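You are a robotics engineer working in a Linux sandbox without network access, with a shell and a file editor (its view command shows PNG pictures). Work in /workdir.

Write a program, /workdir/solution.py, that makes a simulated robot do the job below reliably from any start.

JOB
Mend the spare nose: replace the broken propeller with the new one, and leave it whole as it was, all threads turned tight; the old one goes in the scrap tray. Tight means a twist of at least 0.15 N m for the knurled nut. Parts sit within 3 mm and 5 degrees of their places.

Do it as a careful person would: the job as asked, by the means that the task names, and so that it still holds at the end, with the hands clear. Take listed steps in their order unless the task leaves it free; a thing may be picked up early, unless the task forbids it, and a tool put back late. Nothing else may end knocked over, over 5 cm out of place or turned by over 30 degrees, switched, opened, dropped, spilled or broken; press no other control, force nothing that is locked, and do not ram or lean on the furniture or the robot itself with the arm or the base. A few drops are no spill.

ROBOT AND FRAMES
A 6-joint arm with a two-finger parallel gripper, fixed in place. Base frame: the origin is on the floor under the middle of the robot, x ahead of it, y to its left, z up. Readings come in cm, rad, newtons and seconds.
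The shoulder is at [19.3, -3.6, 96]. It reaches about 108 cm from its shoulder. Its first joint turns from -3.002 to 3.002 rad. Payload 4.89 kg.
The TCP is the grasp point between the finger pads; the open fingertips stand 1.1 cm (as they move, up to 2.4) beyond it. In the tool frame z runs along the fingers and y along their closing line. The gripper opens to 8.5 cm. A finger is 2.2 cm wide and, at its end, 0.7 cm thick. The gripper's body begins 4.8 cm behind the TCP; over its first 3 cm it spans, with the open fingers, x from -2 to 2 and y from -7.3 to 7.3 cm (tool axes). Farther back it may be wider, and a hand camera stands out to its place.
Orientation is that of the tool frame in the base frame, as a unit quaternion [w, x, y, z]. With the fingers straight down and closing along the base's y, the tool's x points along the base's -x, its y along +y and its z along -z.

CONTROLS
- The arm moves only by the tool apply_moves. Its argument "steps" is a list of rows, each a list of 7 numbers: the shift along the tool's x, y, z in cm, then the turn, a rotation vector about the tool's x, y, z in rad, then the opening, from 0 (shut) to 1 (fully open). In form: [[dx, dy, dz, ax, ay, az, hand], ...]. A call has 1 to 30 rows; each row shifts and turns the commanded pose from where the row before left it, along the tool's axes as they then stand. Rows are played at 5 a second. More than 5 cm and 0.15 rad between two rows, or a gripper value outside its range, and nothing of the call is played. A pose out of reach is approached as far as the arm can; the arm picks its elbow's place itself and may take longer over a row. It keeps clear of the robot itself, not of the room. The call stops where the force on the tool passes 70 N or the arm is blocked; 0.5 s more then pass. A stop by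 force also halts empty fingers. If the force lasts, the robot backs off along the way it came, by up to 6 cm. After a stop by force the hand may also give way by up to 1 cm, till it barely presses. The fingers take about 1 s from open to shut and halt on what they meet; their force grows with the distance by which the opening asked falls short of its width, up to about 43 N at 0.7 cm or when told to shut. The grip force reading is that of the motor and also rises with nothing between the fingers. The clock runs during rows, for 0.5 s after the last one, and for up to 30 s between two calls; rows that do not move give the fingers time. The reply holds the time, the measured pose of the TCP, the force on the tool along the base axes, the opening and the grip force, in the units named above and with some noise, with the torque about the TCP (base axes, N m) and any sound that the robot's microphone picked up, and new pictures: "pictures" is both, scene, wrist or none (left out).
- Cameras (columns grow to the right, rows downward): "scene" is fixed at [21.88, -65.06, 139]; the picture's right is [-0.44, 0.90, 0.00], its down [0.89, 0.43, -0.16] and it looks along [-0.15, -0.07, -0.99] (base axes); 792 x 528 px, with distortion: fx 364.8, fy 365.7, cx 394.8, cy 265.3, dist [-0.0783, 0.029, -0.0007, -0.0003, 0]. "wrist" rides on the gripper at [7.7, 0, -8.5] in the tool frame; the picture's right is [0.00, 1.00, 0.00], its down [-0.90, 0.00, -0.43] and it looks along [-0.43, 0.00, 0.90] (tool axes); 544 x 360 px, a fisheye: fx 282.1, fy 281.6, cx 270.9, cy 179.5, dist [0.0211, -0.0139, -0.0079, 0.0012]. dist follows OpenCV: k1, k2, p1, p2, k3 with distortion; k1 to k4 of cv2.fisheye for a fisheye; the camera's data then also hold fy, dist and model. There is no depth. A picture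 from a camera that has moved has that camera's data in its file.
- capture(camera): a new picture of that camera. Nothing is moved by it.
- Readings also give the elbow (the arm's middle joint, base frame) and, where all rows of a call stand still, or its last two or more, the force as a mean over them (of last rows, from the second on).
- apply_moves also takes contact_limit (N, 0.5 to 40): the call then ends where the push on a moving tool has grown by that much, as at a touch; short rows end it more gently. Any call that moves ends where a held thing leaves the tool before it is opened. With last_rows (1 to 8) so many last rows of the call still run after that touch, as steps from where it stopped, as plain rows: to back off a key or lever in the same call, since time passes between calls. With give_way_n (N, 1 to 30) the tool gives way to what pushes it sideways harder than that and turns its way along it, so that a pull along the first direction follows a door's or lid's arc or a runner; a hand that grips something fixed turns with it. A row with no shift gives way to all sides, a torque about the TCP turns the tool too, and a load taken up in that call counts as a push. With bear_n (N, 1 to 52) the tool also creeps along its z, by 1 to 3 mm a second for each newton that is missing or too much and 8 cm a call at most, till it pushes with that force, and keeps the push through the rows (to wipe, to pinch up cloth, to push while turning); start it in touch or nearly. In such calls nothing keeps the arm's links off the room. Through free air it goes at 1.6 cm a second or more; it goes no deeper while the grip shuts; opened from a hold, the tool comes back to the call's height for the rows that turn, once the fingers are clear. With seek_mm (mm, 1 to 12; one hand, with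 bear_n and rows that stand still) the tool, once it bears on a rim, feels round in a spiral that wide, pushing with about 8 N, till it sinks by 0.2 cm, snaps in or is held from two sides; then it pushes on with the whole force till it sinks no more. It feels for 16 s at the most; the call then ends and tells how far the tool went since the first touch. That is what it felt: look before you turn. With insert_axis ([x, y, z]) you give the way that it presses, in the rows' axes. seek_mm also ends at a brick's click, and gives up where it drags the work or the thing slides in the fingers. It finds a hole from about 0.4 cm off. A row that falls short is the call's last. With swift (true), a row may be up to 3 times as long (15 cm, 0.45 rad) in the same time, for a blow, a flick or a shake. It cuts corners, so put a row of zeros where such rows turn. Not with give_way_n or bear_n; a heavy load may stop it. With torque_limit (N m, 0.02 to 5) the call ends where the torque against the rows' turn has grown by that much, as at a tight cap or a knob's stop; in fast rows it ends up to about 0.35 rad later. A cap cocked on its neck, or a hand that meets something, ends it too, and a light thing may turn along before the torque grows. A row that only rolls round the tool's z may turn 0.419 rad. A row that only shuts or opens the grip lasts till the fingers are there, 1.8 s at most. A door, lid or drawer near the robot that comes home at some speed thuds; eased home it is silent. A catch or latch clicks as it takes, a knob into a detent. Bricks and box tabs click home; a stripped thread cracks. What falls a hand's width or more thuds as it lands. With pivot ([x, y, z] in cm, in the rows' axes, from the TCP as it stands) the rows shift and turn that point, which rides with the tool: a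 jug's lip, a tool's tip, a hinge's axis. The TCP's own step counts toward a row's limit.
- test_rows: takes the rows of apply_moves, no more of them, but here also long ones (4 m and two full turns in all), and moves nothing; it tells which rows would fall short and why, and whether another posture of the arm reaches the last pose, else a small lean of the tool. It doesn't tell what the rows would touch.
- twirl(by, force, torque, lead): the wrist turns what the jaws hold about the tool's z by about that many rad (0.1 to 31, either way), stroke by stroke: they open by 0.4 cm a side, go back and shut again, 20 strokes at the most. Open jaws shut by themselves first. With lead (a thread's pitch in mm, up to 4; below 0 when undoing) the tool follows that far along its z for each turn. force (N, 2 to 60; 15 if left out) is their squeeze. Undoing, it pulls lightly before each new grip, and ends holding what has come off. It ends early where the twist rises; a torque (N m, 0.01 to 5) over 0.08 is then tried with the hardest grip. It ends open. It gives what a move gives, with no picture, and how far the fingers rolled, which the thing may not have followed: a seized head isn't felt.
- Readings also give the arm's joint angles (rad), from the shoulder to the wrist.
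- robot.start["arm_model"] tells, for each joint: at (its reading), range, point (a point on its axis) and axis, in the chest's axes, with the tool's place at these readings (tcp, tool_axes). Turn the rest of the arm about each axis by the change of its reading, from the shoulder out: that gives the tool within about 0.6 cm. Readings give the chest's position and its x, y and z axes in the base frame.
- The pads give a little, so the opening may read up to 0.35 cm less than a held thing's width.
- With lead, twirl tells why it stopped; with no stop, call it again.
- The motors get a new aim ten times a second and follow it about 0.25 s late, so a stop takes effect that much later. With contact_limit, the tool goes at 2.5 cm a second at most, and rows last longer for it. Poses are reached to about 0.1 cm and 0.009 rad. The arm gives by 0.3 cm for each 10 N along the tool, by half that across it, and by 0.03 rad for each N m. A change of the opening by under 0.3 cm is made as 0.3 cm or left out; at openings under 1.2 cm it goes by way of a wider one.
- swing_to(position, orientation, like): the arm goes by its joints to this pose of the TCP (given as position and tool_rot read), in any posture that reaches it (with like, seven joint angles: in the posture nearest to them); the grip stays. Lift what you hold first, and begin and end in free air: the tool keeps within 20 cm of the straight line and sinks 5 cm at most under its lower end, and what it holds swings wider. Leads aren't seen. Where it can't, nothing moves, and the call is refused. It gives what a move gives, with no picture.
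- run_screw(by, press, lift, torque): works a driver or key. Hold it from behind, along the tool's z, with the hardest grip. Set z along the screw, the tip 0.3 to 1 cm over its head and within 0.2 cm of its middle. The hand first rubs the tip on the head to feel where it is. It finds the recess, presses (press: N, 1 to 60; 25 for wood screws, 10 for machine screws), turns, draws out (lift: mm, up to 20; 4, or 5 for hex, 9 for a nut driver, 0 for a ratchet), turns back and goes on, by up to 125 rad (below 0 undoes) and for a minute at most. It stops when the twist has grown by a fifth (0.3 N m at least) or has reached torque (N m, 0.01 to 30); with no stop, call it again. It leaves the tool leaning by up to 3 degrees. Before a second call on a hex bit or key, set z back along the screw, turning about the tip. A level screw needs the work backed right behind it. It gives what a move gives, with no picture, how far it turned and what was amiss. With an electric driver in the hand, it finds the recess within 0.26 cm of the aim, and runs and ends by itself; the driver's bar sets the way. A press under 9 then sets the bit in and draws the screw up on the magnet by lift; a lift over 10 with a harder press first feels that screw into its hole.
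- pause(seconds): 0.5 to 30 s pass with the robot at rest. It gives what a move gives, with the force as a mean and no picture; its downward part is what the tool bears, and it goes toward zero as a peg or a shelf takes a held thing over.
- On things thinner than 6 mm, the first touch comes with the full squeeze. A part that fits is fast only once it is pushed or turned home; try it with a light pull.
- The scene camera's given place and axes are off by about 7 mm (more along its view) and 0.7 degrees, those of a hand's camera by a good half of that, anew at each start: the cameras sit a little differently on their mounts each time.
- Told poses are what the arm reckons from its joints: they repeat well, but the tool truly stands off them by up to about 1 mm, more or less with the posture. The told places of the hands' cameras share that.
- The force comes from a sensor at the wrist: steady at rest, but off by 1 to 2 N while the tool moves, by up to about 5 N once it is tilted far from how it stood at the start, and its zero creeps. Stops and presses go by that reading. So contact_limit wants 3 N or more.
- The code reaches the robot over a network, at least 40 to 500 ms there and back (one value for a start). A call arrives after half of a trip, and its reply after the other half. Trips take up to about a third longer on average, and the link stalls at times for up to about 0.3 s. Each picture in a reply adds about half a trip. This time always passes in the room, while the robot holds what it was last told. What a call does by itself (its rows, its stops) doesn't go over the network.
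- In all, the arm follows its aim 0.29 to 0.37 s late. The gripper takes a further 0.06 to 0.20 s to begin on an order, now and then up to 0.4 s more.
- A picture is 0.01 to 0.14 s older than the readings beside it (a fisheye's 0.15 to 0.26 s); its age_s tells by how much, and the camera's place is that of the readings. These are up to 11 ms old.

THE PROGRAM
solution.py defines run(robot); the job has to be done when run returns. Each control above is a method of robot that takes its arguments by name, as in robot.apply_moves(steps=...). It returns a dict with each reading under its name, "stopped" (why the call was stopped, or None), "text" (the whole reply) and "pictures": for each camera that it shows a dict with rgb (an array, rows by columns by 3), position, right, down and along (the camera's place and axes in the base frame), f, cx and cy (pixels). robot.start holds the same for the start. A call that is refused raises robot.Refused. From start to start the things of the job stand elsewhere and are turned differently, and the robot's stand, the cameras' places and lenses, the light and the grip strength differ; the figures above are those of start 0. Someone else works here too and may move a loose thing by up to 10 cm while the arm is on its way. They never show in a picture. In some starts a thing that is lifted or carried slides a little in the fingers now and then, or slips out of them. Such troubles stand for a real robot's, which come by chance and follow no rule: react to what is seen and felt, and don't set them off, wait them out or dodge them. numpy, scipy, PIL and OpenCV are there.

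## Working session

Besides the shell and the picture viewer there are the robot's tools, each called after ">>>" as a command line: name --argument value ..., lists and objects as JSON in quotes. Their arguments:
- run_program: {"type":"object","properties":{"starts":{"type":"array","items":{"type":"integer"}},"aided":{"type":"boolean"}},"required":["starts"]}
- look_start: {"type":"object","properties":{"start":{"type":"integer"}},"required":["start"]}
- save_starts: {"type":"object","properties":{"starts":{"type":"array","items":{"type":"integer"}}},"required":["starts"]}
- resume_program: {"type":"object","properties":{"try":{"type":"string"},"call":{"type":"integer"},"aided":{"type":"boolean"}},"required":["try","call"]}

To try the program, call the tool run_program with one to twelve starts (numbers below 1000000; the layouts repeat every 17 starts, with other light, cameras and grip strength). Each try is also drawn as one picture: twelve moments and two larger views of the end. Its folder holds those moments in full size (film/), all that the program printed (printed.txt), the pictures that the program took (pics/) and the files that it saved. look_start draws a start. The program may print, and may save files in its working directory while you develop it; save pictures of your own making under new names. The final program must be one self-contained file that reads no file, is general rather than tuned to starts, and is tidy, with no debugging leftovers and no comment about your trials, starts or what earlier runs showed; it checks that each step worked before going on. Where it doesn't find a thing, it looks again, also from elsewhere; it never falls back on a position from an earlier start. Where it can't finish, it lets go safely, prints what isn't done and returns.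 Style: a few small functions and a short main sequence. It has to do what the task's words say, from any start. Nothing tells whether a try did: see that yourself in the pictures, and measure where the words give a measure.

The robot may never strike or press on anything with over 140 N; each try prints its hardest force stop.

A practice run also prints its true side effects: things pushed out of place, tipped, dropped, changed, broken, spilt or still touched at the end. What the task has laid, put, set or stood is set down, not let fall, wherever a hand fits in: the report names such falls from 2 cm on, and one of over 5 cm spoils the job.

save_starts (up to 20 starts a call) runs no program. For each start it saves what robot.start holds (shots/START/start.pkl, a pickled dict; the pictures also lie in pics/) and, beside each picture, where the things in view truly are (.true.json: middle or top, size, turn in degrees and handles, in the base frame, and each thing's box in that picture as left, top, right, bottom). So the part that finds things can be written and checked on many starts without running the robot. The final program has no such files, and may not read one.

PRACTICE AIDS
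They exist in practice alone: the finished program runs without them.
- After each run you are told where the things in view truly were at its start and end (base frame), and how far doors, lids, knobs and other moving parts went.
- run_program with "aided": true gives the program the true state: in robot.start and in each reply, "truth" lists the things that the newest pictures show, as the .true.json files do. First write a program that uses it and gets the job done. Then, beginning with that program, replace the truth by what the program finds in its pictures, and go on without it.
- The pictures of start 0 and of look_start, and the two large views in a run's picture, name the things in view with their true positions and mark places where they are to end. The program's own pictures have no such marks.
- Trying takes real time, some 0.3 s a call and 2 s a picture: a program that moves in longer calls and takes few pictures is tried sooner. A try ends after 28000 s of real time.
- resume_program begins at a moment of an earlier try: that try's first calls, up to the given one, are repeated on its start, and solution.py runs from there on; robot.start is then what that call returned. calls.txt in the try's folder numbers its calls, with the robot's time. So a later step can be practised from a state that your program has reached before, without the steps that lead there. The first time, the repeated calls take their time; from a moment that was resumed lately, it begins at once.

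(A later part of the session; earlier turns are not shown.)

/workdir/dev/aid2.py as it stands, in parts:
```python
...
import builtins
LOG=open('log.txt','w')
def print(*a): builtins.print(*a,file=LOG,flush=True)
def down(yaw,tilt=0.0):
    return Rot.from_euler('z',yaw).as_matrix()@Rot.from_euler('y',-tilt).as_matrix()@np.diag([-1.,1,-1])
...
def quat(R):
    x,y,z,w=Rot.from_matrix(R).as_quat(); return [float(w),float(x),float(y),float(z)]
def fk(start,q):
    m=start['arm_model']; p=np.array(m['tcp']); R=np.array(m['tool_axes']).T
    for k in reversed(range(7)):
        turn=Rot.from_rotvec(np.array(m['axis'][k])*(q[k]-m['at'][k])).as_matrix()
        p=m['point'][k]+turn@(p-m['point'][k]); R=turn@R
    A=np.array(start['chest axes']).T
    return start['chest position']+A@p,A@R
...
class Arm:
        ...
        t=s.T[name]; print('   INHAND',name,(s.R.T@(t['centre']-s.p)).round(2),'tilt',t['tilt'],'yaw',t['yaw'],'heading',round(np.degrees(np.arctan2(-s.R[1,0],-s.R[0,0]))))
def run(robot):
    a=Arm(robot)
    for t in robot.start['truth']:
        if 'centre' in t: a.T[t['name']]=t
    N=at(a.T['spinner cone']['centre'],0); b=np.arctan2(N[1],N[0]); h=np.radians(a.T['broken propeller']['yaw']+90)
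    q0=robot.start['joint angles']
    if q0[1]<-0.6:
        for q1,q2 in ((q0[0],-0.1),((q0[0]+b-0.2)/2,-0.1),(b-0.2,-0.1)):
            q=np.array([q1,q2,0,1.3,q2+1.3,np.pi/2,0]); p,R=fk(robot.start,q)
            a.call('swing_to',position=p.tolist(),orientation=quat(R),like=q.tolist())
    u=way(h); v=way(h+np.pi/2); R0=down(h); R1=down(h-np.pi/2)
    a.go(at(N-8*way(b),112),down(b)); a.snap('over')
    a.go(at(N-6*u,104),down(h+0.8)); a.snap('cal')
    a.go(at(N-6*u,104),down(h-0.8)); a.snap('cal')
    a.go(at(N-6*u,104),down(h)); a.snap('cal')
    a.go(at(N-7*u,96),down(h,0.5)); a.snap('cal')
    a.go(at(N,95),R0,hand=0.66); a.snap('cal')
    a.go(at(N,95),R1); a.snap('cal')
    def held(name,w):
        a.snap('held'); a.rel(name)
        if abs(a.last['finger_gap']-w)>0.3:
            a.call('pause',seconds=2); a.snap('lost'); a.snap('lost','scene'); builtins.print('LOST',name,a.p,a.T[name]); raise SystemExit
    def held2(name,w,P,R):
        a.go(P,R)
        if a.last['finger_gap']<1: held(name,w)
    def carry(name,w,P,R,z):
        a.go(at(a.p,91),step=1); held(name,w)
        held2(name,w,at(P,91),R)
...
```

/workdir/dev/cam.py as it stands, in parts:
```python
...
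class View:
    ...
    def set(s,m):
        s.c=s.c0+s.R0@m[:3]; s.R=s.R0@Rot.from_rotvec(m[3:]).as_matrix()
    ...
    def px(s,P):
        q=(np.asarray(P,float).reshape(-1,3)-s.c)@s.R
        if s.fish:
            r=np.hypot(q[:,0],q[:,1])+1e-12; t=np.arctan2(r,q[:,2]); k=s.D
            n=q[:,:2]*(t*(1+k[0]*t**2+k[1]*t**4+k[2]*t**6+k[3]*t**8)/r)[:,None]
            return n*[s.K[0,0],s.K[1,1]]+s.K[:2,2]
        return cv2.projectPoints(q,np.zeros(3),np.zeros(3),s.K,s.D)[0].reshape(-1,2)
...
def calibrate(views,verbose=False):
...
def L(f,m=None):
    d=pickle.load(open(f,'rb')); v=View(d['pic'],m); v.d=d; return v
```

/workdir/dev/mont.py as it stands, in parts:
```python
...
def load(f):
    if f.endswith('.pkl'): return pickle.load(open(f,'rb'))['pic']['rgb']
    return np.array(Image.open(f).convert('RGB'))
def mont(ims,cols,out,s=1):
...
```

```bash
cd /workdir; for s in 6 5 7 8 9 11; do echo == $s; grep -h INHAND runs/016_start$s/log.txt | cut -c10- | awk '{printf "%s | ", $0} END{print ""}' | sed 's/spinner //g; s/knurled //g; s/thick //g; s/propeller/p/g; s/heading/h/g; s/  */ /g'; grep -h TIP runs/016_start$s/log.txt; done; cat runs/016_start10/printed.txt | tail -8; cat runs/016_start10/calls.txt
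```

```text
== 6
 cone [ 0.01 -0.02 0.55] tilt 0 yaw -135.0 h -135 | cone [0. 0. 0.47] tilt 0 yaw -135.0 h -135 | cone [ 0.06 -0.06 0.5 ] tilt 0 yaw -135.0 h -135 | nut [0. 0.06 1.75] tilt 0 yaw -119.0 h 61 | nut [0.05 0.01 1.76] tilt 1 yaw 44.0 h -135 | washer [-0.05 0.01 2.14] tilt 0 yaw -135.0 h -135 | washer [-0.05 0.01 2.18] tilt 0 yaw -135.0 h -135 | broken p [-1.3 -0.04 2.02] tilt 0 yaw -135.0 h -135 | broken p [-1.3 0.05 2.03] tilt 1 yaw -37.0 h -37 | broken p [-1.28 0.02 2.03] tilt 13 yaw -37.0 h -37 | new p [-0.04 0.04 2.08] tilt 0 yaw -45.0 h -45 | new p [ 0.01 -0.03 2.07] tilt 0 yaw -45.0 h -45 | new p [-0.01 0.04 1.95] tilt 0 yaw -135.0 h -135 | new p [0.01 0.04 1.96] tilt 0 yaw -135.0 h -135 | washer [0.06 0.05 2.11] tilt 0 yaw -135.0 h -135 | washer [ 0.02 -0.05 2.19] tilt 0 yaw -135.0 h -135 | washer [0.01 0.02 2.17] tilt 1 yaw -135.0 h -135 | washer [ 0.04 -0.01 2.11] tilt 0 yaw -135.0 h -135 | nut [0.03 0.01 1.95] tilt 0 yaw 45.0 h -135 | nut [0.1 0. 1.99] tilt 0 yaw 45.0 h -135 | nut [0.04 0.03 1.92] tilt 1 yaw 45.0 h -135 | nut [ 0.04 -0.01 2.01] tilt 0 yaw 45.0 h -135 | cone [-0.01 0.05 0.53] tilt 0 yaw -135.0 h -135 | cone [-0.04 -0.04 0.51] tilt 0 yaw -135.0 h -135 | cone [0.04 0.02 0.56] tilt 0 yaw -135.0 h -135 | cone [ 0.01 -0.01 0.61] tilt 0 yaw -135.0 h -135 | 
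TIP 89.37
== 5
 cone [-0.03 0.02 0.58] tilt 0 yaw -135.0 h -135 | cone [-0.06 0.04 0.59] tilt 0 yaw -135.0 h -135 | cone [-0.02 0.04 0.6 ] tilt 1 yaw -135.0 h -135 | nut [-0.06 -0.01 1.82] tilt 1 yaw -119.0 h 61 | nut [-0. -0.03 1.91] tilt 1 yaw 45.0 h -135 | washer [-0.08 0.02 2.07] tilt 0 yaw -135.0 h -135 | washer [-0.08 -0. 2.13] tilt 0 yaw -135.0 h -135 | broken p [-1.38 -0.04 2.03] tilt 0 yaw -135.0 h -135 | broken p [-1.41 -0.05 2.06] tilt 0 yaw -17.0 h -17 | broken p [-1.41 -0.04 2. ] tilt 0 yaw -17.0 h -17 | new p [-0. -0.03 2.12] tilt 0 yaw -45.0 h -45 | new p [ 0.03 -0.01 2.12] tilt 0 yaw -45.0 h -45 | new p [ 0.05 -0. 2.1 ] tilt 0 yaw -135.0 h -135 | new p [-0.01 0.03 2.11] tilt 0 yaw -135.0 h -135 | washer [0.01 0.01 2.04] tilt 0 yaw -135.0 h -135 | washer [-0.07 0.01 2.05] tilt 0 yaw -135.0 h -135 | washer [ 0.01 -0.05 2.12] tilt 0 yaw -135.0 h -135 | washer [-0.01 -0. 2.04] tilt 0 yaw -135.0 h -135 | nut [-0. 0. 1.97] tilt 0 yaw 45.0 h -135 | nut [ 0.03 -0. 2.01] tilt 0 yaw 45.0 h -135 | nut [-0.02 -0. 1.95] tilt 0 yaw 45.0 h -135 | nut [0.07 0.02 2.01] tilt 0 yaw 45.0 h -135 | cone [-0.04 -0.02 0.63] tilt 0 yaw -135.0 h -135 | cone [-0.08 0.05 0.72] tilt 0 yaw -135.0 h -135 | cone [-0.06 0.01 0.64] tilt 0 yaw -135.0 h -135 | cone [-0.11 -0.01 0.62] tilt 0 yaw -135.0 h -135 | 
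TIP 89.39
== 7
 cone [0.01 0.03 0.62] tilt 0 yaw -90.0 h -90 | cone [-0.01 0.01 0.58] tilt 0 yaw -90.0 h -90 | cone [0.03 0.04 0.48] tilt 0 yaw -108.0 h -90 | nut [-0.06 -0.04 1.68] tilt 0 yaw -75.0 h 106 | nut [0.09 0.04 1.29] tilt 1 yaw 90.0 h -90 | washer [0.03 0.03 2.19] tilt 0 yaw -90.0 h -90 | washer [ 0.08 -0.02 2.19] tilt 0 yaw -90.0 h -90 | broken p [-1.22 0.02 2.11] tilt 0 yaw -90.0 h -90 | broken p [-1.32 0.01 2.08] tilt 1 yaw 3.0 h 3 | broken p [-1.32 -0.02 2.13] tilt 0 yaw 3.0 h 3 | new p [-0.09 0. 2.09] tilt 0 yaw 0.0 h 0 | new p [-0.11 -0.01 2.15] tilt 0 yaw 0.0 h 0 | new p [-0.02 0.09 2.12] tilt 0 yaw -90.0 h -90 | new p [-0.07 -0.02 2.09] tilt 0 yaw -90.0 h -90 | washer [ 0.08 -0.02 2.21] tilt 0 yaw -90.0 h -90 | washer [0.08 0.03 2.3 ] tilt 0 yaw -90.0 h -90 | washer [0.1 0.02 2.2 ] tilt 0 yaw -90.0 h -90 | washer [0.05 0. 2.37] tilt 0 yaw -90.0 h -90 | nut [ 0.06 -0.03 1.93] tilt 0 yaw 90.0 h -90 | nut [0.11 0.02 1.95] tilt 0 yaw 90.0 h -90 | nut [ 0.09 -0.02 1.92] tilt 0 yaw 90.0 h -90 | nut [0.07 0. 1.97] tilt 0 yaw 90.0 h -90 | cone [0.04 0.03 0.39] tilt 0 yaw -106.0 h -90 | cone [0.05 0.05 0.43] tilt 0 yaw -106.0 h -90 | cone [0.05 0.02 0.38] tilt 0 yaw -106.0 h -90 | cone [ 0.03 -0.02 0.47] tilt 0 yaw -106.0 h -90 | 
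TIP 89.37
== 8
 cone [-0.03 -0.02 0.55] tilt 0 yaw -90.0 h -90 | cone [-0.01 -0.02 0.49] tilt 0 yaw -90.0 h -90 | cone [ 0.01 -0.04 0.5 ] tilt 0 yaw -90.0 h -90 | nut [-0.03 0.04 1.83] tilt 1 yaw -74.0 h 106 | nut [0.01 0.02 1.82] tilt 1 yaw 90.0 h -90 | washer [0.05 0.01 2.14] tilt 0 yaw -90.0 h -90 | washer [ 0.1 -0.04 2.08] tilt 0 yaw -89.0 h -90 | broken p [-1.33 0.02 2.09] tilt 0 yaw -90.0 h -90 | broken p [-1.36 0.03 2.06] tilt 1 yaw 1.0 h 1 | broken p [-1.28 -0.05 2.13] tilt 1 yaw 2.0 h 1 | new p [ 0.04 -0.03 2.08] tilt 0 yaw 0.0 h 0 | new p [ 0.04 -0.02 2.07] tilt 0 yaw 0.0 h 0 | new p [ 0.07 -0.05 2.14] tilt 1 yaw -90.0 h -90 | new p [0. 0.05 2.08] tilt 0 yaw -90.0 h -90 | washer [0.05 0. 2.18] tilt 0 yaw -90.0 h -90 | washer [ 0.03 -0.01 2.26] tilt 0 yaw -90.0 h -90 | washer [ 0.08 -0.03 2.17] tilt 0 yaw -90.0 h -90 | washer [0.1 0.01 2.18] tilt 1 yaw -90.0 h -90 | nut [ 0.02 -0.02 1.96] tilt 0 yaw 90.0 h -90 | nut [0.02 0.03 1.95] tilt 0 yaw 90.0 h -90 | nut [-0.02 -0.02 1.92] tilt 1 yaw 90.0 h -90 | nut [-0.03 -0.02 2.01] tilt 0 yaw 90.0 h -90 | cone [-0. 0.04 0.5 ] tilt 0 yaw -90.0 h -90 | cone [-0. -0.02 0.52] tilt 0 yaw -90.0 h -90 | cone [ 0.07 -0.01 0.54] tilt 1 yaw -89.0 h -90 | cone [0.01 0.01 0.48] tilt 0 yaw -89.0 h -90 | 
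TIP 89.35
== 9
 cone [-0.03 -0. 0.56] tilt 0 yaw -135.0 h -135 | cone [-0.04 -0.01 0.51] tilt 0 yaw -135.0 h -135 | cone [-0.04 -0.02 0.56] tilt 0 yaw -135.0 h -135 | nut [-0.04 0.01 1.83] tilt 1 yaw -119.0 h 61 | nut [ 0.01 -0.01 1.58] tilt 0 yaw 45.0 h -135 | washer [-0.01 -0.03 2.18] tilt 0 yaw -135.0 h -135 | washer [0.03 0.03 2.16] tilt 0 yaw -135.0 h -135 | broken p [-1.2 -0. 2.05] tilt 0 yaw -135.0 h -135 | broken p [-1.32 0.02 2.05] tilt 0 yaw -30.0 h -30 | broken p [-1.34 -0.01 2.02] tilt 7 yaw -30.0 h -30 | new p [0.08 0.06 2.09] tilt 0 yaw -45.0 h -45 | new p [0. 0.13 2.07] tilt 0 yaw -45.0 h -45 | new p [ 0.05 -0.02 2.11] tilt 0 yaw -135.0 h -135 | new p [0.14 0.02 2.1 ] tilt 0 yaw -135.0 h -135 | washer [-0.09 -0.04 2.19] tilt 0 yaw -135.0 h -135 | washer [-0.1 -0.01 2.24] tilt 0 yaw -135.0 h -135 | washer [-0.15 0.02 2.41] tilt 0 yaw -135.0 h -135 | washer [-0.15 0.04 2.37] tilt 0 yaw -135.0 h -135 | nut [ 0.04 -0.03 2.01] tilt 0 yaw 45.0 h -135 | nut [0.09 0.04 2.04] tilt 0 yaw 45.0 h -135 | nut [0.03 0. 2.04] tilt 0 yaw 45.0 h -135 | nut [ 0.06 -0.01 2.07] tilt 0 yaw 45.0 h -135 | cone [-0.08 -0.04 0.45] tilt 0 yaw -135.0 h -135 | cone [-0.06 0.06 0.48] tilt 0 yaw -135.0 h -135 | cone [-0.05 -0.02 0.48] tilt 0 yaw -135.0 h -135 | cone [-0.09 -0.01 0.53] tilt 0 yaw -135.0 h -135 | 
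TIP 89.4
== 11
 cone [0.01 0.14 0.58] tilt 0 yaw -135.0 h -135 | cone [0.04 0. 0.61] tilt 0 yaw -135.0 h -135 | cone [0.05 0.08 0.53] tilt 0 yaw -135.0 h -135 | nut [-0.12 -0.11 1.82] tilt 1 yaw -119.0 h 61 | nut [-1.56 4.42 16.42] tilt 0 yaw 81.0 h -116 | 
TIP 89.4
    s.last=l=getattr(s.r,name)(**k)
             ~~~~~~~~~~~~~~~~~^^^^^
           ~~~~~~~~~~~~^^
Refused: it found no way there; nothing movedcat: runs/016_start10/calls.txt: No such file or directory
```

```bash
cd /workdir; cat dev/mont.py; python3 - <<'E'
import sys; sys.path.insert(0,'dev')
from cam import *
import glob
ims=[]
for s in ['015_start1','015_start2','015_start3','015_start4','016_start15','016_start6','016_start5','016_start7','016_start8','016_start9','016_start11']:
    v=L(f'runs/{s}/01_over.pkl'); ims.append(v.rgb)
ims.append(np.zeros_like(ims[0]))
im=np.vstack([np.hstack(ims[i:i+3]) for i in range(0,12,3)])
cv2.imwrite('/tmp/v.png',im[...,::-1])
E
```

```text
import sys,pickle,numpy as np,cv2
from PIL import Image
def load(f):
    if f.endswith('.pkl'): return pickle.load(open(f,'rb'))['pic']['rgb']
    return np.array(Image.open(f).convert('RGB'))
def mont(ims,cols,out,s=1):
    ims=[cv2.resize(i,None,fx=s,fy=s,interpolation=cv2.INTER_CUBIC) for i in ims]
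    h=max(i.shape[0] for i in ims); w=max(i.shape[1] for i in ims)
    rows=(len(ims)+cols-1)//cols
    M=np.zeros((rows*h,cols*w,3),np.uint8)
    for k,i in enumerate(ims):
        if i.ndim==2: i=np.dstack([i]*3)
        M[k//cols*h:k//cols*h+i.shape[0],k%cols*w:k%cols*w+i.shape[1]]=i
    Image.fromarray(M).save(out)
if __name__=='__main__':
    cols=int(sys.argv[1]); s=float(sys.argv[2]); fs=sys.argv[3:]; crop=None
    if ',' in fs[0]: crop=list(map(int,fs[0].split(','))); fs=fs[1:]
    ims=[load(f) for f in fs]
    if crop: ims=[i[crop[1]:crop[3],crop[0]:crop[2]] for i in ims]
    mont(ims,cols,'/tmp/v.png',s)
```

View /tmp/v.png

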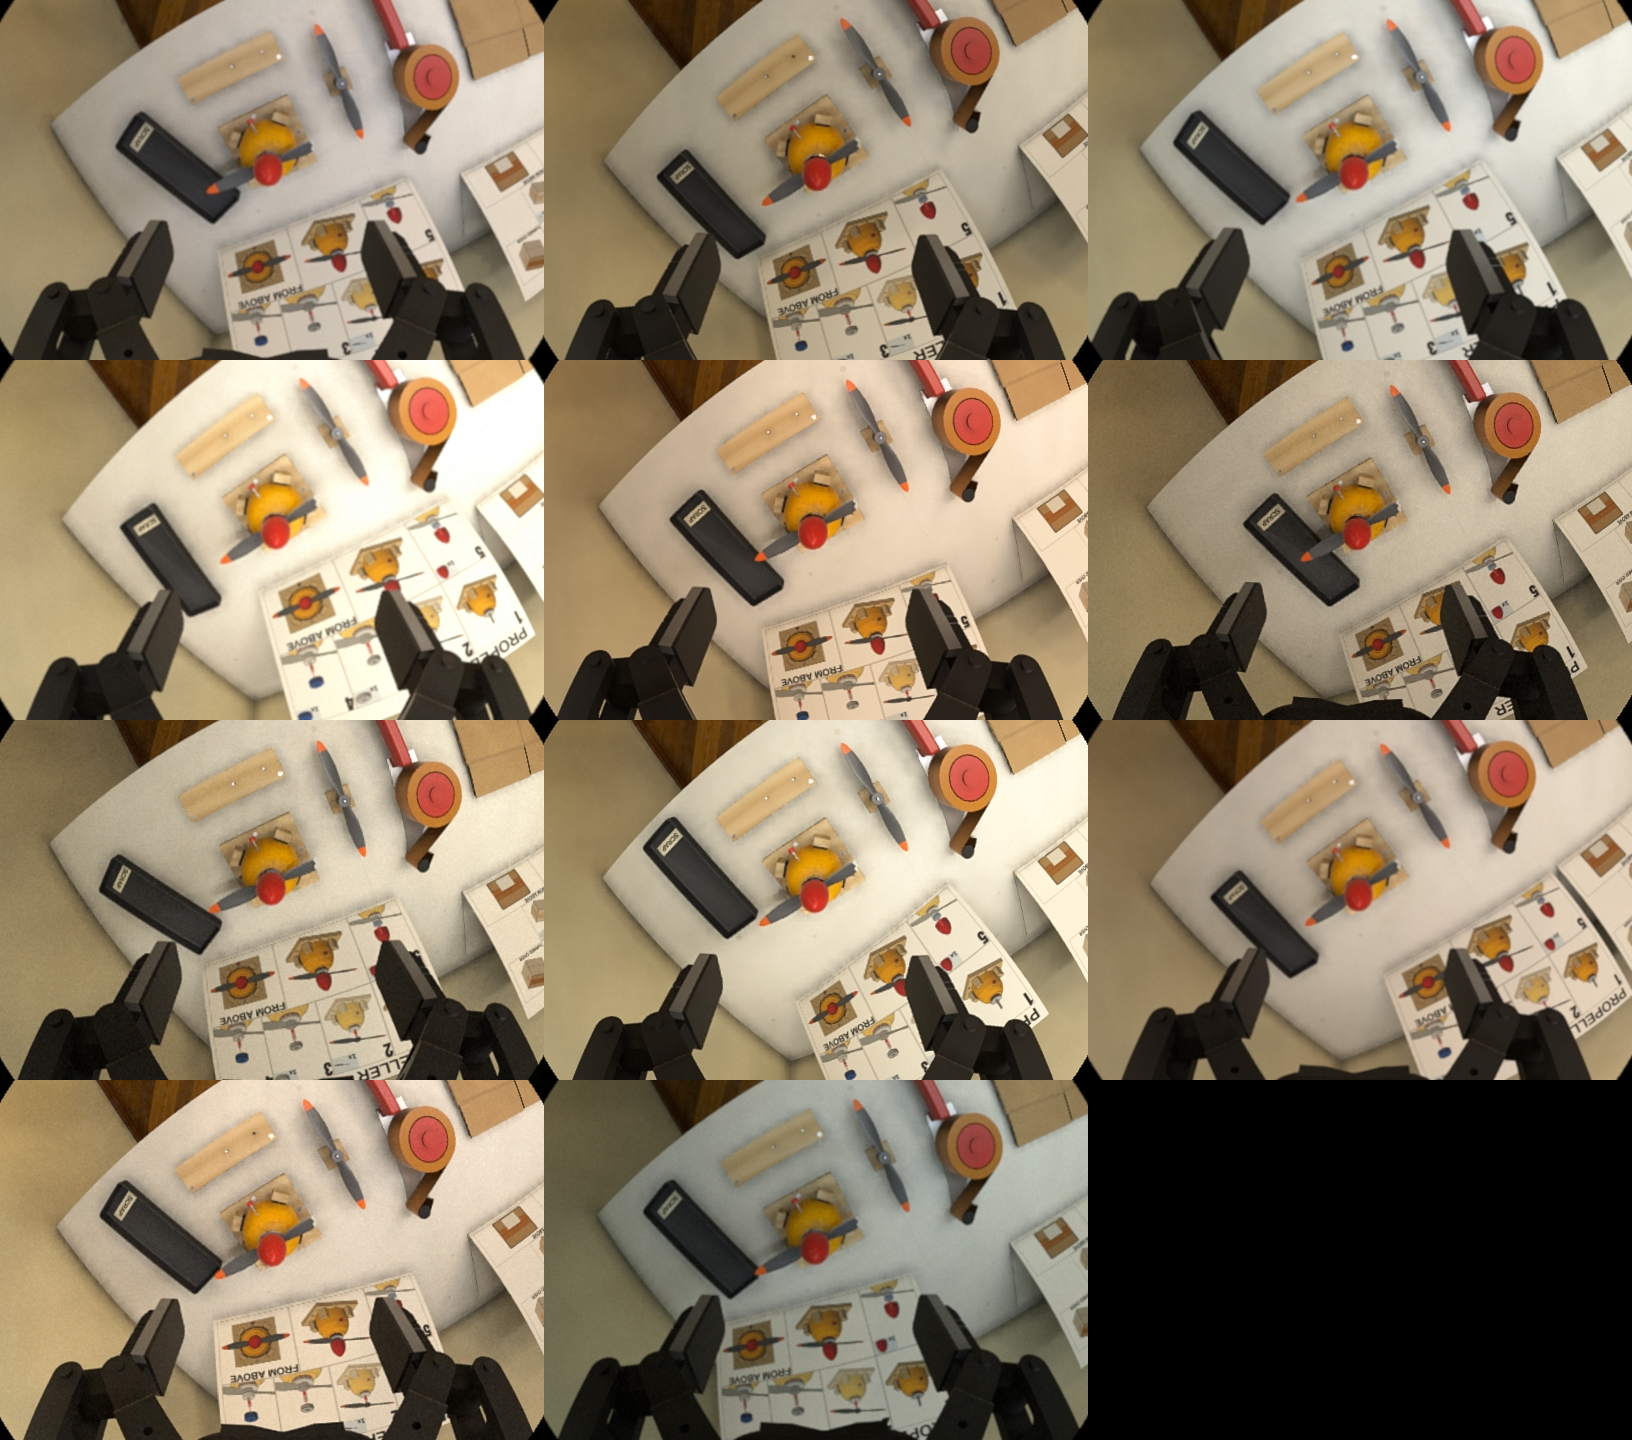

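```bash
cd /workdir; python3 - <<'E'
import sys; sys.path.insert(0,'dev')
from cam import *
from mont import mont
import json,glob
ims=[]
for s in range(17):
    st=pickle.load(open(f'shots/{s}/start.pkl','rb'))
    v=View(st['pictures']['scene'])
    f=glob.glob(f'shots/{s}/pics/*scene*.true.json')[0]
    T=json.load(open(f))
    if s==0: print(T if not isinstance(T,list) else T[:3])
    T=T if isinstance(T,list) else T['things']
    c=[t for t in T if t['name']=='spinner cone'][0]['centre']
    p=v.px(c)[0]; d=np.linalg.norm(v.c-c)
    print(s,c,v.c,v.rgb.shape,v.pic['model'],round(v.K[0,0]),'dist',round(d),'cone px',round(4*v.K[0,0]/d,1),p.round(), st['position'],st['tool_rot'],st['joint angles'])
    x,y=int(p[0]),int(p[1]); im=cv2.copyMakeBorder(v.rgb,100,100,100,100,cv2.BORDER_CONSTANT)[y:y+200,x:x+200]
    ims.append(im)
mont(ims,6,'/tmp/v.png',1.35)
E
```

```text
{'time_s': 0.0, 'things': [{'name': 'new propeller', 'centre': [27.5, -64.3, 76.5], 'size': [20.3, 2.0, 1.0], 'yaw': -45.0, 'tilt': 0, 'foot_top_z': [76.0, 77.0], 'box': [321, 335, 434, 378]}, {'name': 'spinner cone', 'centre': [20.4, -78.4, 86.8], 'size': [4.0, 4.0, 4.6], 'yaw': -135.0, 'tilt': 0, 'foot_top_z': [84.5, 89.1], 'box': [298, 263, 327, 290]}, {'name': 'broken propeller', 'centre': [19.5, -79.4, 83.9], 'size': [17.6, 2.0, 1.0], 'yaw': -135.0, 'tilt': 0, 'foot_top_z': [83.4, 84.4], 'box': [295, 218, 335, 322]}, {'name': 'scrap tray', 'top': [1.0, -84.6, 74.4], 'size': [7.6, 23.0], 'yaw': -109.0}]}
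0 [20.4, -78.4, 86.8] [ 21.88 -65.06 139.  ] (528, 792, 3) radial 365 dist 54 cone px 27.1 [317. 276.] [6.12, -50.46, 108.95] [0.0, 0.0, 1.0, 0.0] [-1.838, -0.005, 0.0, 1.712, 1.709, 1.571, -1.838]
1 [24.0, -67.8, 86.8] [ 39.58 -64.92 139.12] (528, 792, 3) radial 338 dist 55 cone px 24.7 [358. 362.] [27.12, -49.03, 113.02] [0.0, 0.0, 1.0, 0.001] [-1.417, 0.059, 0.0, 1.541, 1.6, 1.571, -1.417]
2 [64.9, -46.0, 86.8] [  5.41  49.52 139.29] (528, 792, 3) radial 335 dist 124 cone px 10.8 [443. 177.] [50.92, -11.03, 107.6] [0.0, -0.001, 1.0, 0.0] [-0.536, -0.103, 0.0, 1.84, 1.737, 1.571, -0.538]
3 [20.4, -85.5, 86.8] [ 39.66 -65.02 155.06] (528, 792, 3) radial 378 dist 74 cone px 20.5 [290. 317.] [4.53, -58.26, 111.65] [0.0, 0.001, 1.0, 0.0] [-1.827, 0.18, 0.0, 1.442, 1.621, 1.571, -1.826]
4 [64.9, -46.0, 86.8] [ 39.91  49.22 139.61] (528, 792, 3) radial 356 dist 112 cone px 12.7 [275. 363.] [16.51, -46.5, 108.57] [0.0, -0.001, 1.0, 0.0] [-1.634, -0.072, 0.0, 1.785, 1.716, 1.571, -1.635]
5 [24.0, -67.8, 86.8] [  5.32 -65.14 139.07] (528, 792, 3) radial 356 dist 56 cone px 25.6 [360. 304.] [17.21, -49.78, 107.76] [0.0, 0.0, 1.0, -0.001] [-1.614, 0.012, 0.0, 1.726, 1.74, 1.571, -1.614]
6 [20.4, -85.5, 86.8] [ 39.58 -49.89 155.12] (528, 792, 3) radial 373 dist 79 cone px 18.8 [170. 427.] [13.46, -42.62, 117.47] [0.0, 0.0, 1.0, 0.0] [-1.712, -0.187, 0.0, 1.656, 1.471, 1.571, -1.712]
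7 [59.9, -41.0, 86.8] [ 40.34 -49.92 155.07] (528, 792, 3) radial 306 dist 72 cone px 17.1 [378. 306.] [28.05, -40.17, 107.07] [0.0, 0.0, 1.0, 0.0] [-1.367, -0.112, 0.0, 1.862, 1.751, 1.571, -1.367]
8 [64.9, -46.0, 86.8] [  5.47  64.51 139.37] (528, 792, 3) radial 411 dist 136 cone px 12.1 [501. 200.] [56.54, -11.4, 109.52] [0.0, 0.0, 1.0, 0.0] [-0.483, 0.026, 0.0, 1.665, 1.693, 1.571, -0.483]
9 [20.4, -85.5, 86.8] [ 22.22 -64.95 155.03] (528, 792, 3) radial 285 dist 71 cone px 16.0 [481. 379.] [41.02, -38.19, 115.74] [0.0, 0.001, 1.0, -0.001] [-1.089, 0.021, 0.0, 1.513, 1.534, 1.573, -1.089]
10 [27.5, -71.4, 86.8] [ 40.16  49.36 155.33] (528, 792, 3) radial 368 dist 139 cone px 10.6 [509. 231.] [-9.47, -37.61, 117.6] [0.0, 0.0, 1.0, 0.0] [1.517, -1.401, 0.0, 1.234, -0.168, 1.571, 1.517]
11 [24.0, -82.0, 86.8] [ 39.91 -64.86 155.01] (528, 792, 3) radial 403 dist 72 cone px 22.3 [257. 379.] [25.32, -46.27, 111.48] [0.0, 0.0, 1.0, 0.0] [-1.445, -0.017, 0.0, 1.662, 1.642, 1.571, -1.445]
12 [64.9, -46.0, 86.8] [ 39.87 -64.81 139.03] (528, 792, 3) radial 416 dist 61 cone px 27.3 [645. 377.] [26.12, -56.78, 111.36] [0.0, -0.001, 1.0, 0.0] [-1.456, 0.227, 0.0, 1.393, 1.62, 1.571, -1.456]
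13 [16.9, -74.9, 86.8] [ 21.97 -50.36 155.08] (528, 792, 3) radial 290 dist 73 cone px 15.9 [408. 296.] [36.39, -43.42, 113.86] [0.0, 0.0, 1.0, 0.0] [-1.216, 0.049, 0.0, 1.532, 1.581, 1.571, -1.216]
14 [20.4, -78.4, 86.8] [ 40.1   64.19 139.79] (528, 792, 3) radial 336 dist 153 cone px 8.8 [481. 383.] [29.81, -39.18, 113.44] [0.0, 0.0, 1.0, 0.0] [-1.321, -0.126, 0.0, 1.71, 1.583, 1.571, -1.321]
15 [20.4, -85.5, 86.8] [  5.33 -65.17 155.08] (528, 792, 3) radial 315 dist 73 cone px 17.3 [445. 315.] [48.4, -42.6, 108.04] [0.0, 0.001, 1.0, -0.001] [-1.012, 0.23, 0.0, 1.473, 1.703, 1.573, -1.011]
16 [59.9, -41.0, 86.8] [ 22.53 -49.87 139.2 ] (528, 792, 3) radial 431 dist 65 cone px 26.5 [398. 308.] [51.21, -22.82, 114.79] [0.0, 0.0, 1.0, 0.0] [-0.735, -0.009, 0.0, 1.567, 1.559, 1.571, -0.735]
```

View /tmp/v.png

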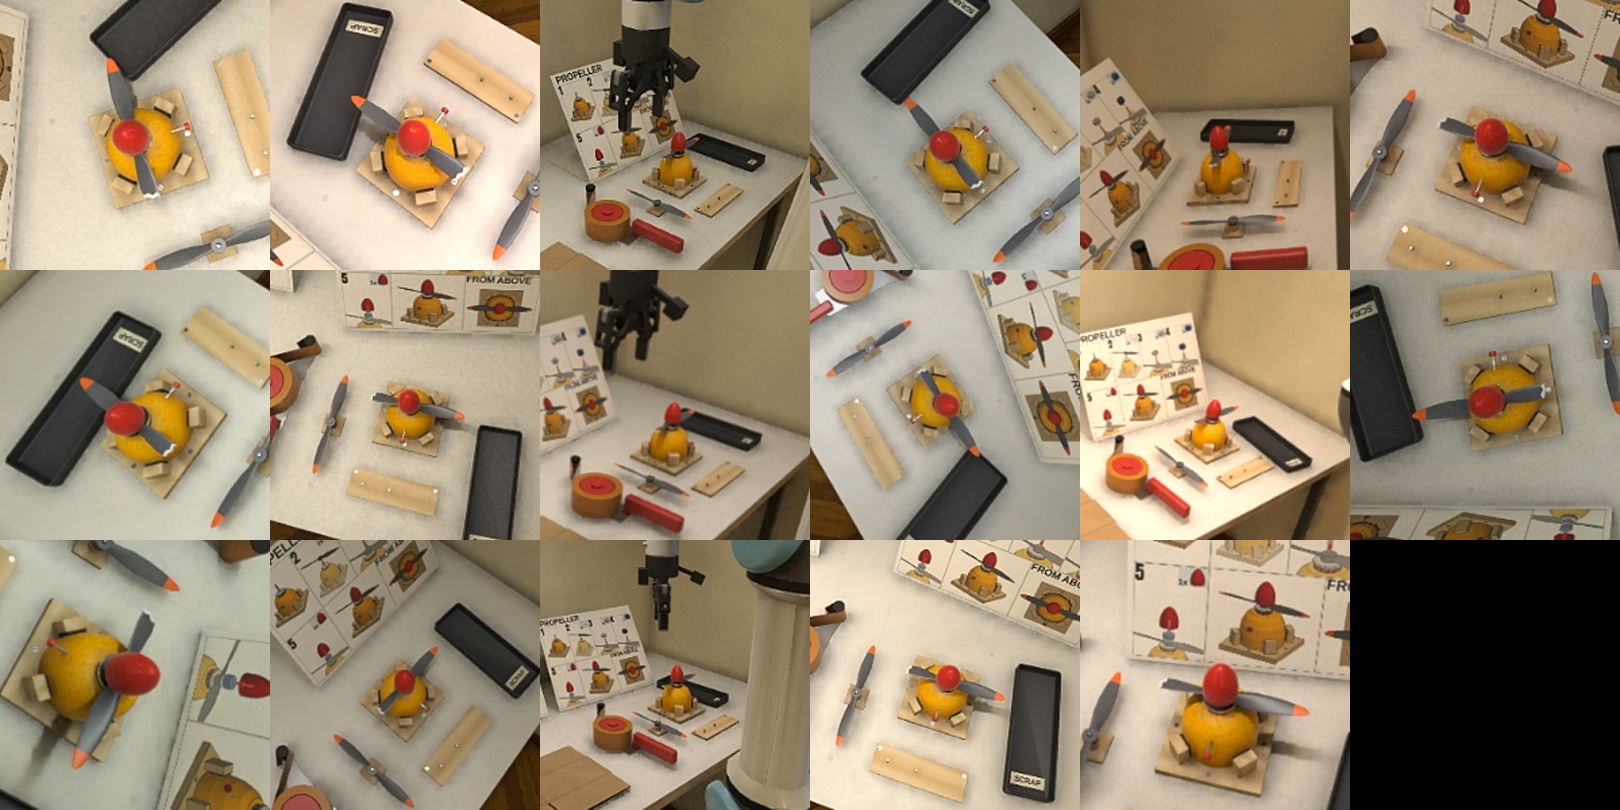

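```bash
cd /workdir; python3 - <<'E'
import sys; sys.path.insert(0,'dev')
from cam import *
from mont import mont
import glob
ims=[]
for s in ['015_start4','016_start6','016_start7']:
    fs=sorted(glob.glob(f'runs/{s}/*.pkl'))
    for f in fs:
        n=f.split('/')[-1]
        if n[:2] in ('07','12','16','20','26','28','35','42','49'):
            ims.append(L(f).rgb[90:290,170:370])
mont(ims,9,'/tmp/v.png',1.0)
im1=cv2.imread('/tmp/v.png')
ims=[]
for s in ['015_start4','016_start6','016_start7']:
    fs=sorted(glob.glob(f'runs/{s}/*.pkl'))
    for f in fs:
        n=f.split('/')[-1]
        if n[:2] in ('10','14','18','21','31','38','45','33','47'):
            ims.append(L(f).rgb[130:330,170:370])
mont(ims,9,'/tmp/v.png',1.0)
cv2.imwrite('/tmp/v.png',np.vstack([im1,cv2.imread('/tmp/v.png')]))
E
```

```text
(no output)
```

View /tmp/v.png

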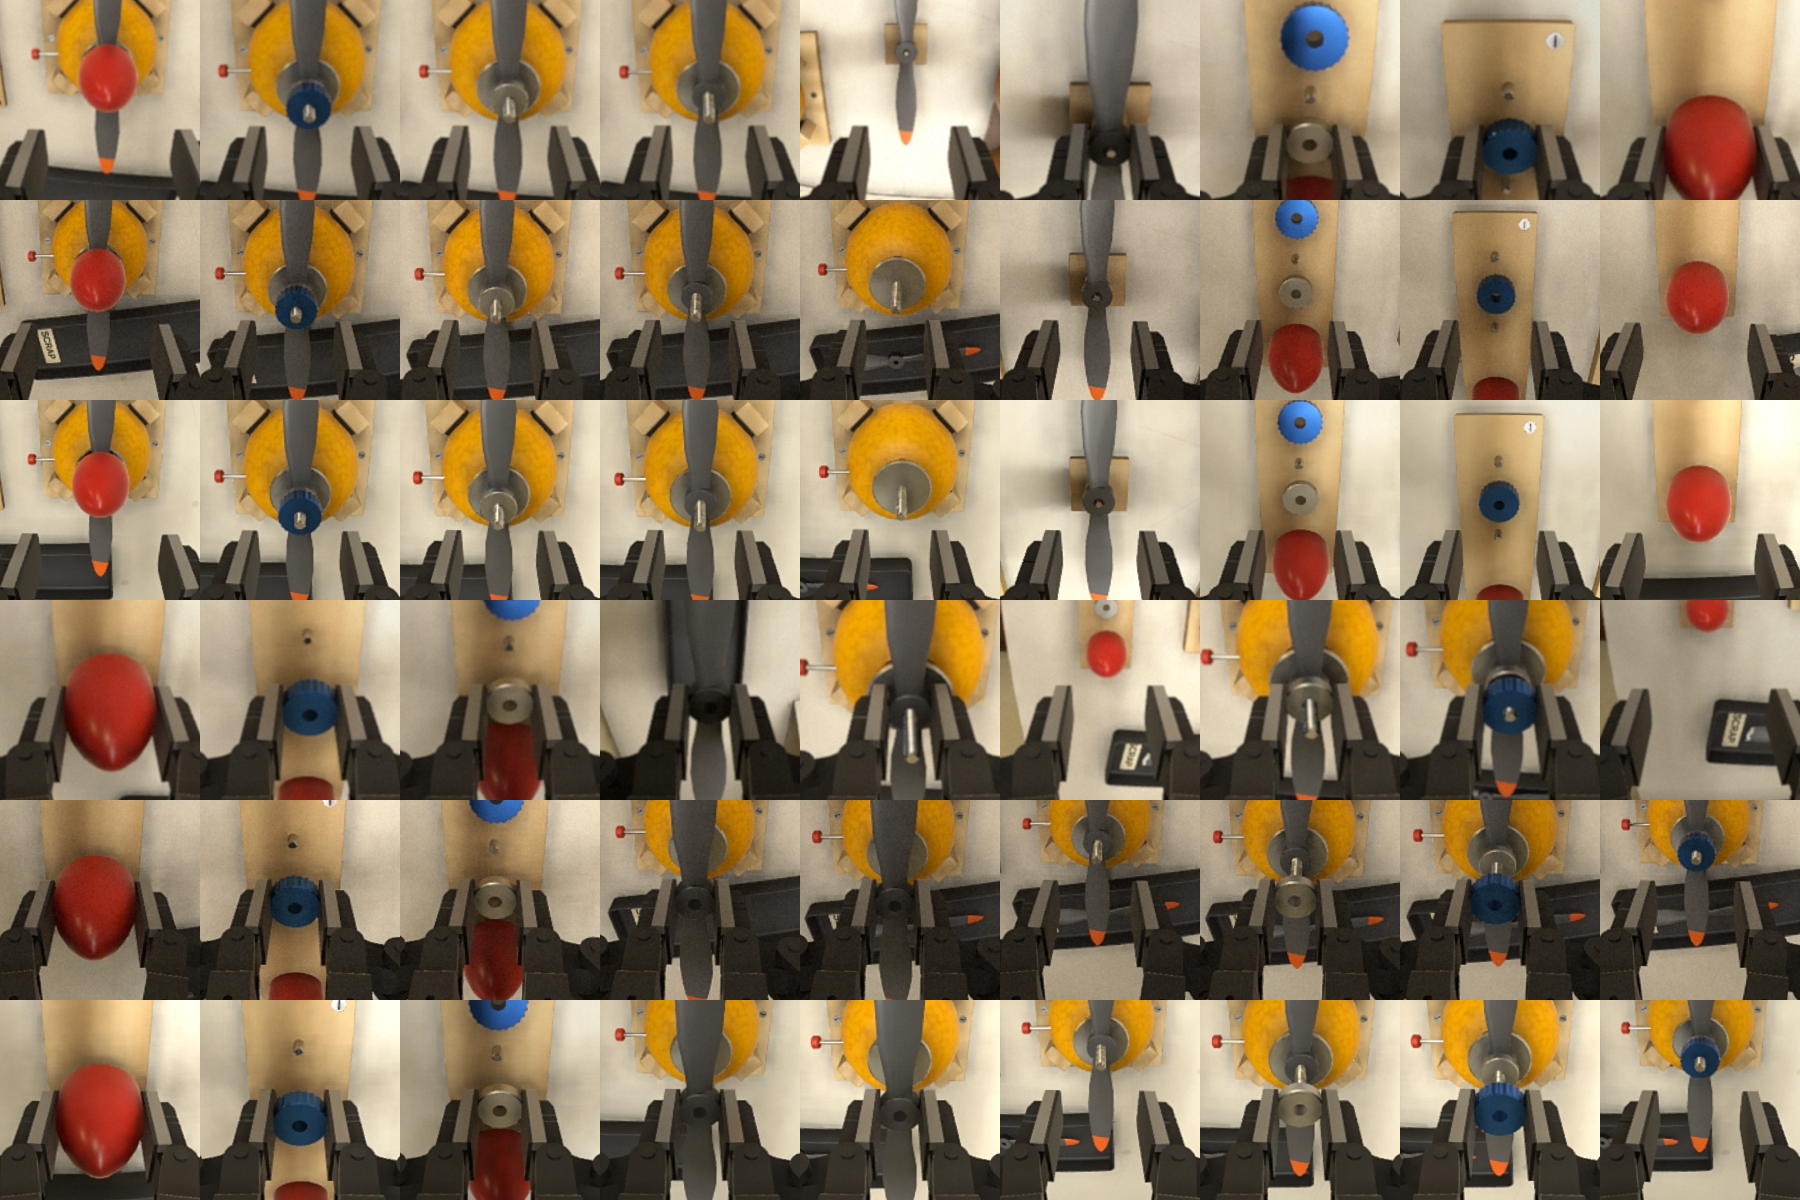

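```bash
cd /workdir; cat > dev/stat.py <<'E'
import sys; sys.path.insert(0,'dev')
from cam import *
import glob,json
RUNS=['015_start1','015_start2','015_start3','015_start4','016_start15','016_start6','016_start5','016_start7','016_start8','016_start9','016_start11']
def way(h): return np.array([np.cos(h),np.sin(h),0])
def hsv(c): return cv2.cvtColor(np.float32(c).reshape(1,1,3)/255,cv2.COLOR_RGB2HSV)[0,0]
M={}
for s in RUNS:
    vs=[L(f) for f in sorted(glob.glob(f'runs/{s}/0[1-7]*.pkl'))]
    m=calibrate(vs); M[s]=m
    v=vs[3]; v.set(m); T={t['name']:t for t in v.d['truth']}
    N=np.array(T['spinner cone']['centre']); N[2]=0; h=np.radians(T['broken propeller']['yaw']+90); u,w=way(h),way(h+np.pi/2); Z=np.array([0,0,1])
    out=[]
    for n,P in dict(cone=N+87*Z,dome=N-3*u+2*w+80*Z,otip=N-9*w+83.9*Z,ntip=N-14*u+15*w+76.5*Z,blade=N-9*u+15*w+76.5*Z,strip=N-14.3*u-3*w+74.8*Z,table=N-20*u+74*Z).items():
        x,y=v.px(P)[0].round().astype(int)
        if not(1<y<358): out.append(n+' -'); continue
        c=hsv(v.rgb[y-1:y+2,x-1:x+2].reshape(-1,3).mean(0)); out.append('%s %3d %.2f %.2f'%(n,(c[0]+180)%360-180,c[1],c[2]))
    print(s[9:].ljust(2),' '.join(out))
pickle.dump(M,open('dev/mounts.pkl','wb'))
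for s in M: print(s,M[s].round(4))
E
time python3 dev/stat.py; python3 -c "
import pickle;s=pickle.load(open('/workdir/shots/10/start.pkl','rb'));m=s['arm_model']
for k,v in m.items(): print(k,v)
print(s['chest position'],s['chest axes'],s['elbow'])"; cat runs/014_start10/printed.txt | cut -c1-250 | head -20; grep -n "swing" -B6 -A3 runs/014_start10/solution.py | tail -30
```

```text
1  cone   5 0.79 0.71 dome  40 0.98 0.77 otip  17 0.78 0.79 ntip  17 0.72 0.89 blade -26 0.02 0.36 strip  34 0.39 0.71 table  30 0.11 0.74
2  cone   4 0.82 0.65 dome  39 1.00 0.78 otip  18 0.81 0.77 ntip  18 0.76 0.80 blade  34 0.10 0.32 strip  35 0.45 0.65 table  39 0.18 0.66
3  cone   4 0.79 0.74 dome  41 0.98 0.85 otip  18 0.76 0.84 ntip  18 0.70 0.95 blade -138 0.02 0.39 strip  37 0.36 0.79 table  43 0.08 0.82
4  cone   3 0.78 0.83 dome  41 0.90 0.94 otip  19 0.75 0.94 ntip  20 0.68 0.96 blade  30 0.12 0.46 strip  36 0.41 0.87 table  41 0.16 0.88
15 cone   5 0.85 0.77 dome  38 0.99 0.88 otip  17 0.80 0.89 ntip  19 0.78 0.96 blade  25 0.17 0.41 strip  32 0.47 0.84 table  32 0.23 0.88
6  cone   4 0.82 0.72 dome  39 0.99 0.85 otip  18 0.81 0.82 ntip  18 0.75 0.92 blade  34 0.12 0.38 strip  34 0.45 0.79 table  36 0.21 0.81
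5  cone   2 0.78 0.71 dome  40 1.00 0.80 otip  18 0.80 0.85 ntip  18 0.74 0.95 blade  49 0.08 0.38 strip  36 0.44 0.78 table -
7  cone   4 0.81 0.83 dome  41 1.00 0.91 otip  19 0.78 0.95 ntip  20 0.73 0.97 blade  33 0.09 0.42 strip  36 0.42 0.85 table  42 0.16 0.86
8  cone   4 0.81 0.79 dome  39 1.00 0.90 otip  17 0.78 0.89 ntip  18 0.74 0.96 blade  18 0.08 0.40 strip  33 0.42 0.80 table  32 0.17 0.82
9  cone   5 0.81 0.80 dome  39 0.98 0.93 otip  17 0.79 0.95 ntip  18 0.74 0.97 blade  25 0.12 0.39 strip  32 0.44 0.85 table  34 0.20 0.88
11 cone   4 0.80 0.61 dome  43 0.97 0.69 otip  19 0.78 0.70 ntip  19 0.70 0.80 blade -174 0.07 0.34 strip  42 0.34 0.67 table  71 0.07 0.71
015_start1 [ 0.1504  0.2928  0.0499 -0.0024  0.0056 -0.0007]
015_start2 [ 0.0842 -0.2091  0.4834 -0.0072 -0.0075 -0.003 ]
015_start3 [ 0.7194  0.1106  0.7795  0.0009 -0.0059  0.0027]
015_start4 [-0.2687 -0.0552  0.4642 -0.0026 -0.0048 -0.0047]
016_start15 [ 0.2425  0.0436  0.2886 -0.002  -0.0025 -0.006 ]
016_start6 [ 3.694e-01  5.900e-02 -9.454e-01  9.000e-04 -3.800e-03 -9.300e-03]
016_start5 [-0.3041  0.3122  0.5191 -0.0079  0.0062  0.0031]
016_start7 [ 8.700e-02 -3.265e-01 -3.650e-02 -3.000e-04  7.000e-04 -5.500e-03]
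016_start8 [ 1.794e-01 -1.577e-01 -9.684e-01 -2.700e-03 -3.800e-03  7.000e-04]
016_start9 [-0.2154  0.3485  0.0154 -0.0076 -0.0005  0.0078]
016_start11 [-1.864e-01  5.344e-01  3.000e-02 -5.600e-03  4.300e-03  3.000e-04]
at [1.51617, -1.40185, 0.0, 1.23412, -0.16685, 1.57115, 1.51669]
range [[-2.96706, 2.96706], [-1.65806, 1.95477], [0.0, 0.0], [0.03491, 2.86234], [-1.15192, 4.76475], [-2.96706, 2.96706], [-3.05433, 3.05433]]
point [[6.0, 0.0, 0.0], [-7.78, 0.75, 0.0], [-7.78, 0.75, 0.0], [3.01, -41.79, 7.15], [2.66, -48.32, 45.8], [-10.02, -47.63, 45.8], [-9.48, -37.64, 35.81]]
axis [[0.0, 0.0, 1.0], [-0.9985, 0.0546, 0.0], [0.0, 0.0, 0.0], [-0.9985, 0.0546, 0.0], [0.9985, -0.0546, 0.0], [-0.0546, -0.9985, -0.0008], [0.0003, 0.0008, -1.0]]
slides [False, False, False, False, False, False, False]
tcp [-9.47, -37.63, 21.6]
tool_axes [[-1.0, 0.0005, -0.0003], [0.0005, 1.0, 0.0008], [0.0003, 0.0008, -1.0]]
[-0.0, -0.01, 96.0] [[1.0, -0.0002, 0.0], [0.0002, 1.0, 0.0], [0.0, 0.0, 1.0]] [3.01, -41.81, 103.11]
(array([ -9.45052138, -37.66193356, 117.62158545]), array([[-1.00000017e+00,  1.79987383e-04,  4.82503356e-05],
       [ 1.79695219e-04,  9.99999877e-01, -1.06896019e-03],
       [-4.88424392e-05, -1.06910156e-03, -9.99999792e-01]]))
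refused [ 1.517      -0.7505      0.          1.267       0.516       1.57089816
  0.7585    ] [ -7.36008216   1.0756888  136.95048894] it found no way there; nothing moved
swing_to t 4.5 p [-5.08, 42.94, 128.28] F [0.2, 0.0, -1.0] T [0.0, 0.04, -0.01] gap 8.51 0.1 stop None
[1.515, -0.101, 0.0, 1.3, 1.201, 1.569, -0.003] [ 1.52 -0.1   0.    1.3   1.2   1.57  0.  ]
swing_to t 7.1 p [20.48, 41.89, 128.28] F [-1.4, -0.1, -0.4] T [0.0, -0.2, 0.01] gap 8.51 0.0 stop None
[0.93, -0.101, 0.0, 1.3, 1.199, 1.569, -0.002] [ 0.93 -0.1   0.    1.3   1.2   1.57 -0.  ]
swing_to t 8.8 p [41.16, 26.98, 128.29] F [0.1, -0.3, -0.4] T [0.02, 0.0, 0.01] gap 8.51 0.1 stop None
[0.344, -0.103, 0.0, 1.304, 1.201, 1.562, -0.012] [ 0.35 -0.1   0.    1.3   1.2   1.57 -0.  ]
swing_to t 11.4 p [50.2, 3.15, 128.34] F [-0.1, 0.0, -0.7] T [0.0, -0.01, 0.0] gap 8.51 0.0 stop None
[-0.236, -0.101, 0.0, 1.3, 1.199, 1.573, 0.0] [-0.24 -0.1   0.    1.3   1.2   1.57 -0.  ]
swing_to t 13.2 p [44.59, -21.7, 128.3] F [0.1, 0.8, -1.0] T [-0.12, 0.02, -0.01] gap 8.51 0.0 stop None
[-0.822, -0.101, 0.0, 1.3, 1.196, 1.567, -0.003] [-0.82 -0.1   0.    1.3   1.2   1.57 -0.  ]
swing_to t 14.9 p [26.2, -39.4, 128.24] F [0.1, 0.5, 0.1] T [-0.06, 0.03, 0.0] gap 8.51 0.1 stop None
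[-1.405, -0.103, 0.0, 1.304, 1.201, 1.569, -0.005] [-1.4  -0.1   0.    1.3   1.2   1.57  0.  ]
swing_to t 17.3 p [29.49, -58.63, 111.25] F [0.2, 0.7, -0.4] T [-0.1, 0.05, 0.0] gap 8.51 0.0 stop None
[-1.403, 0.3, 0.0, 1.3, 1.599, 1.571, -0.003] [-1.4   0.3   0.    1.3   1.6   1.57  0.  ]
70-    for goal in (Q(q0[0],-0.1,1.3),Q(b-0.2,-0.1,1.3),Q(b-0.2,0.3,1.3)):
71-        q0=np.array(a.last['joint angles'])
72-        n=int(np.ceil(abs(goal-q0)[:4].max()/0.7))
73-        for i in range(1,n+1):
74-            q=q0+(goal-q0)*i/n; p,R=fk(robot.start,q)
75-            try:
76:                a.call('swing_to',position=p.tolist(),orientation=quat(R),like=q.tolist()); print(a.last['joint angles'],q.round(2))
77-            except robot.Refused as e: print('refused',q,p,e)
real	0m11.746s
user	0m14.690s
sys	0m0.957s
```

```bash
cd /workdir; cp solution.py dev/aid2_last.py; python3 - <<'E'
src=open('dev/aid2.py').read()
head=src[:src.index('def run(robot)')].replace("LOG=open('log.txt','w')\ndef print(*a): builtins.print(*a,file=LOG,flush=True)\n","")
body='''
def run(robot):
    a=Arm(robot); q0=np.array(robot.start['joint angles'])
    def tr(q):
        p,R=fk(robot.start,q)
        try:
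            r=robot.swing_to(position=p.tolist(),orientation=quat(R),like=list(map(float,q))); a.last=r; print('ok',np.round(q,2),r['joint angles'],r['position']); return True
        except robot.Refused as e: print('refused',np.round(q,2),p.round(1)); return False
    def rows_to(q1):
        q=np.array(a.last['joint angles']); n=int(np.ceil(abs(q1-q).max()/0.05))
        P=[fk(robot.start,q+(q1-q)*i/n) for i in range(n+1)]
        rows=[[*map(float,R0.T@(p1-p0)),*map(float,Rot.from_matrix(R0.T@R1).as_rotvec()),1] for (p0,R0),(p1,R1) in zip(P,P[1:])]
        for i in range(0,len(rows),30):
            print(robot.test_rows(steps=rows[i:i+30])['text'][:200])
            r=robot.apply_moves(steps=rows[i:i+30]); a.last=r; print('rows',r['joint angles'],r['position'],r['stopped'],r['elbow'])
    Q=lambda q1,q2,q4,q7:np.array([q1,q2,0,q4,q2+q4,np.pi/2,q7])
    rows_to(Q(q0[0],-0.1,1.3,q0[6]))
    if a.last['joint angles'][1]>-0.3:
        rows_to(Q(-1.4,-0.1,1.3,0))
'''
open('solution.py','w').write(head+body)
E
```

```text
(no output)
```

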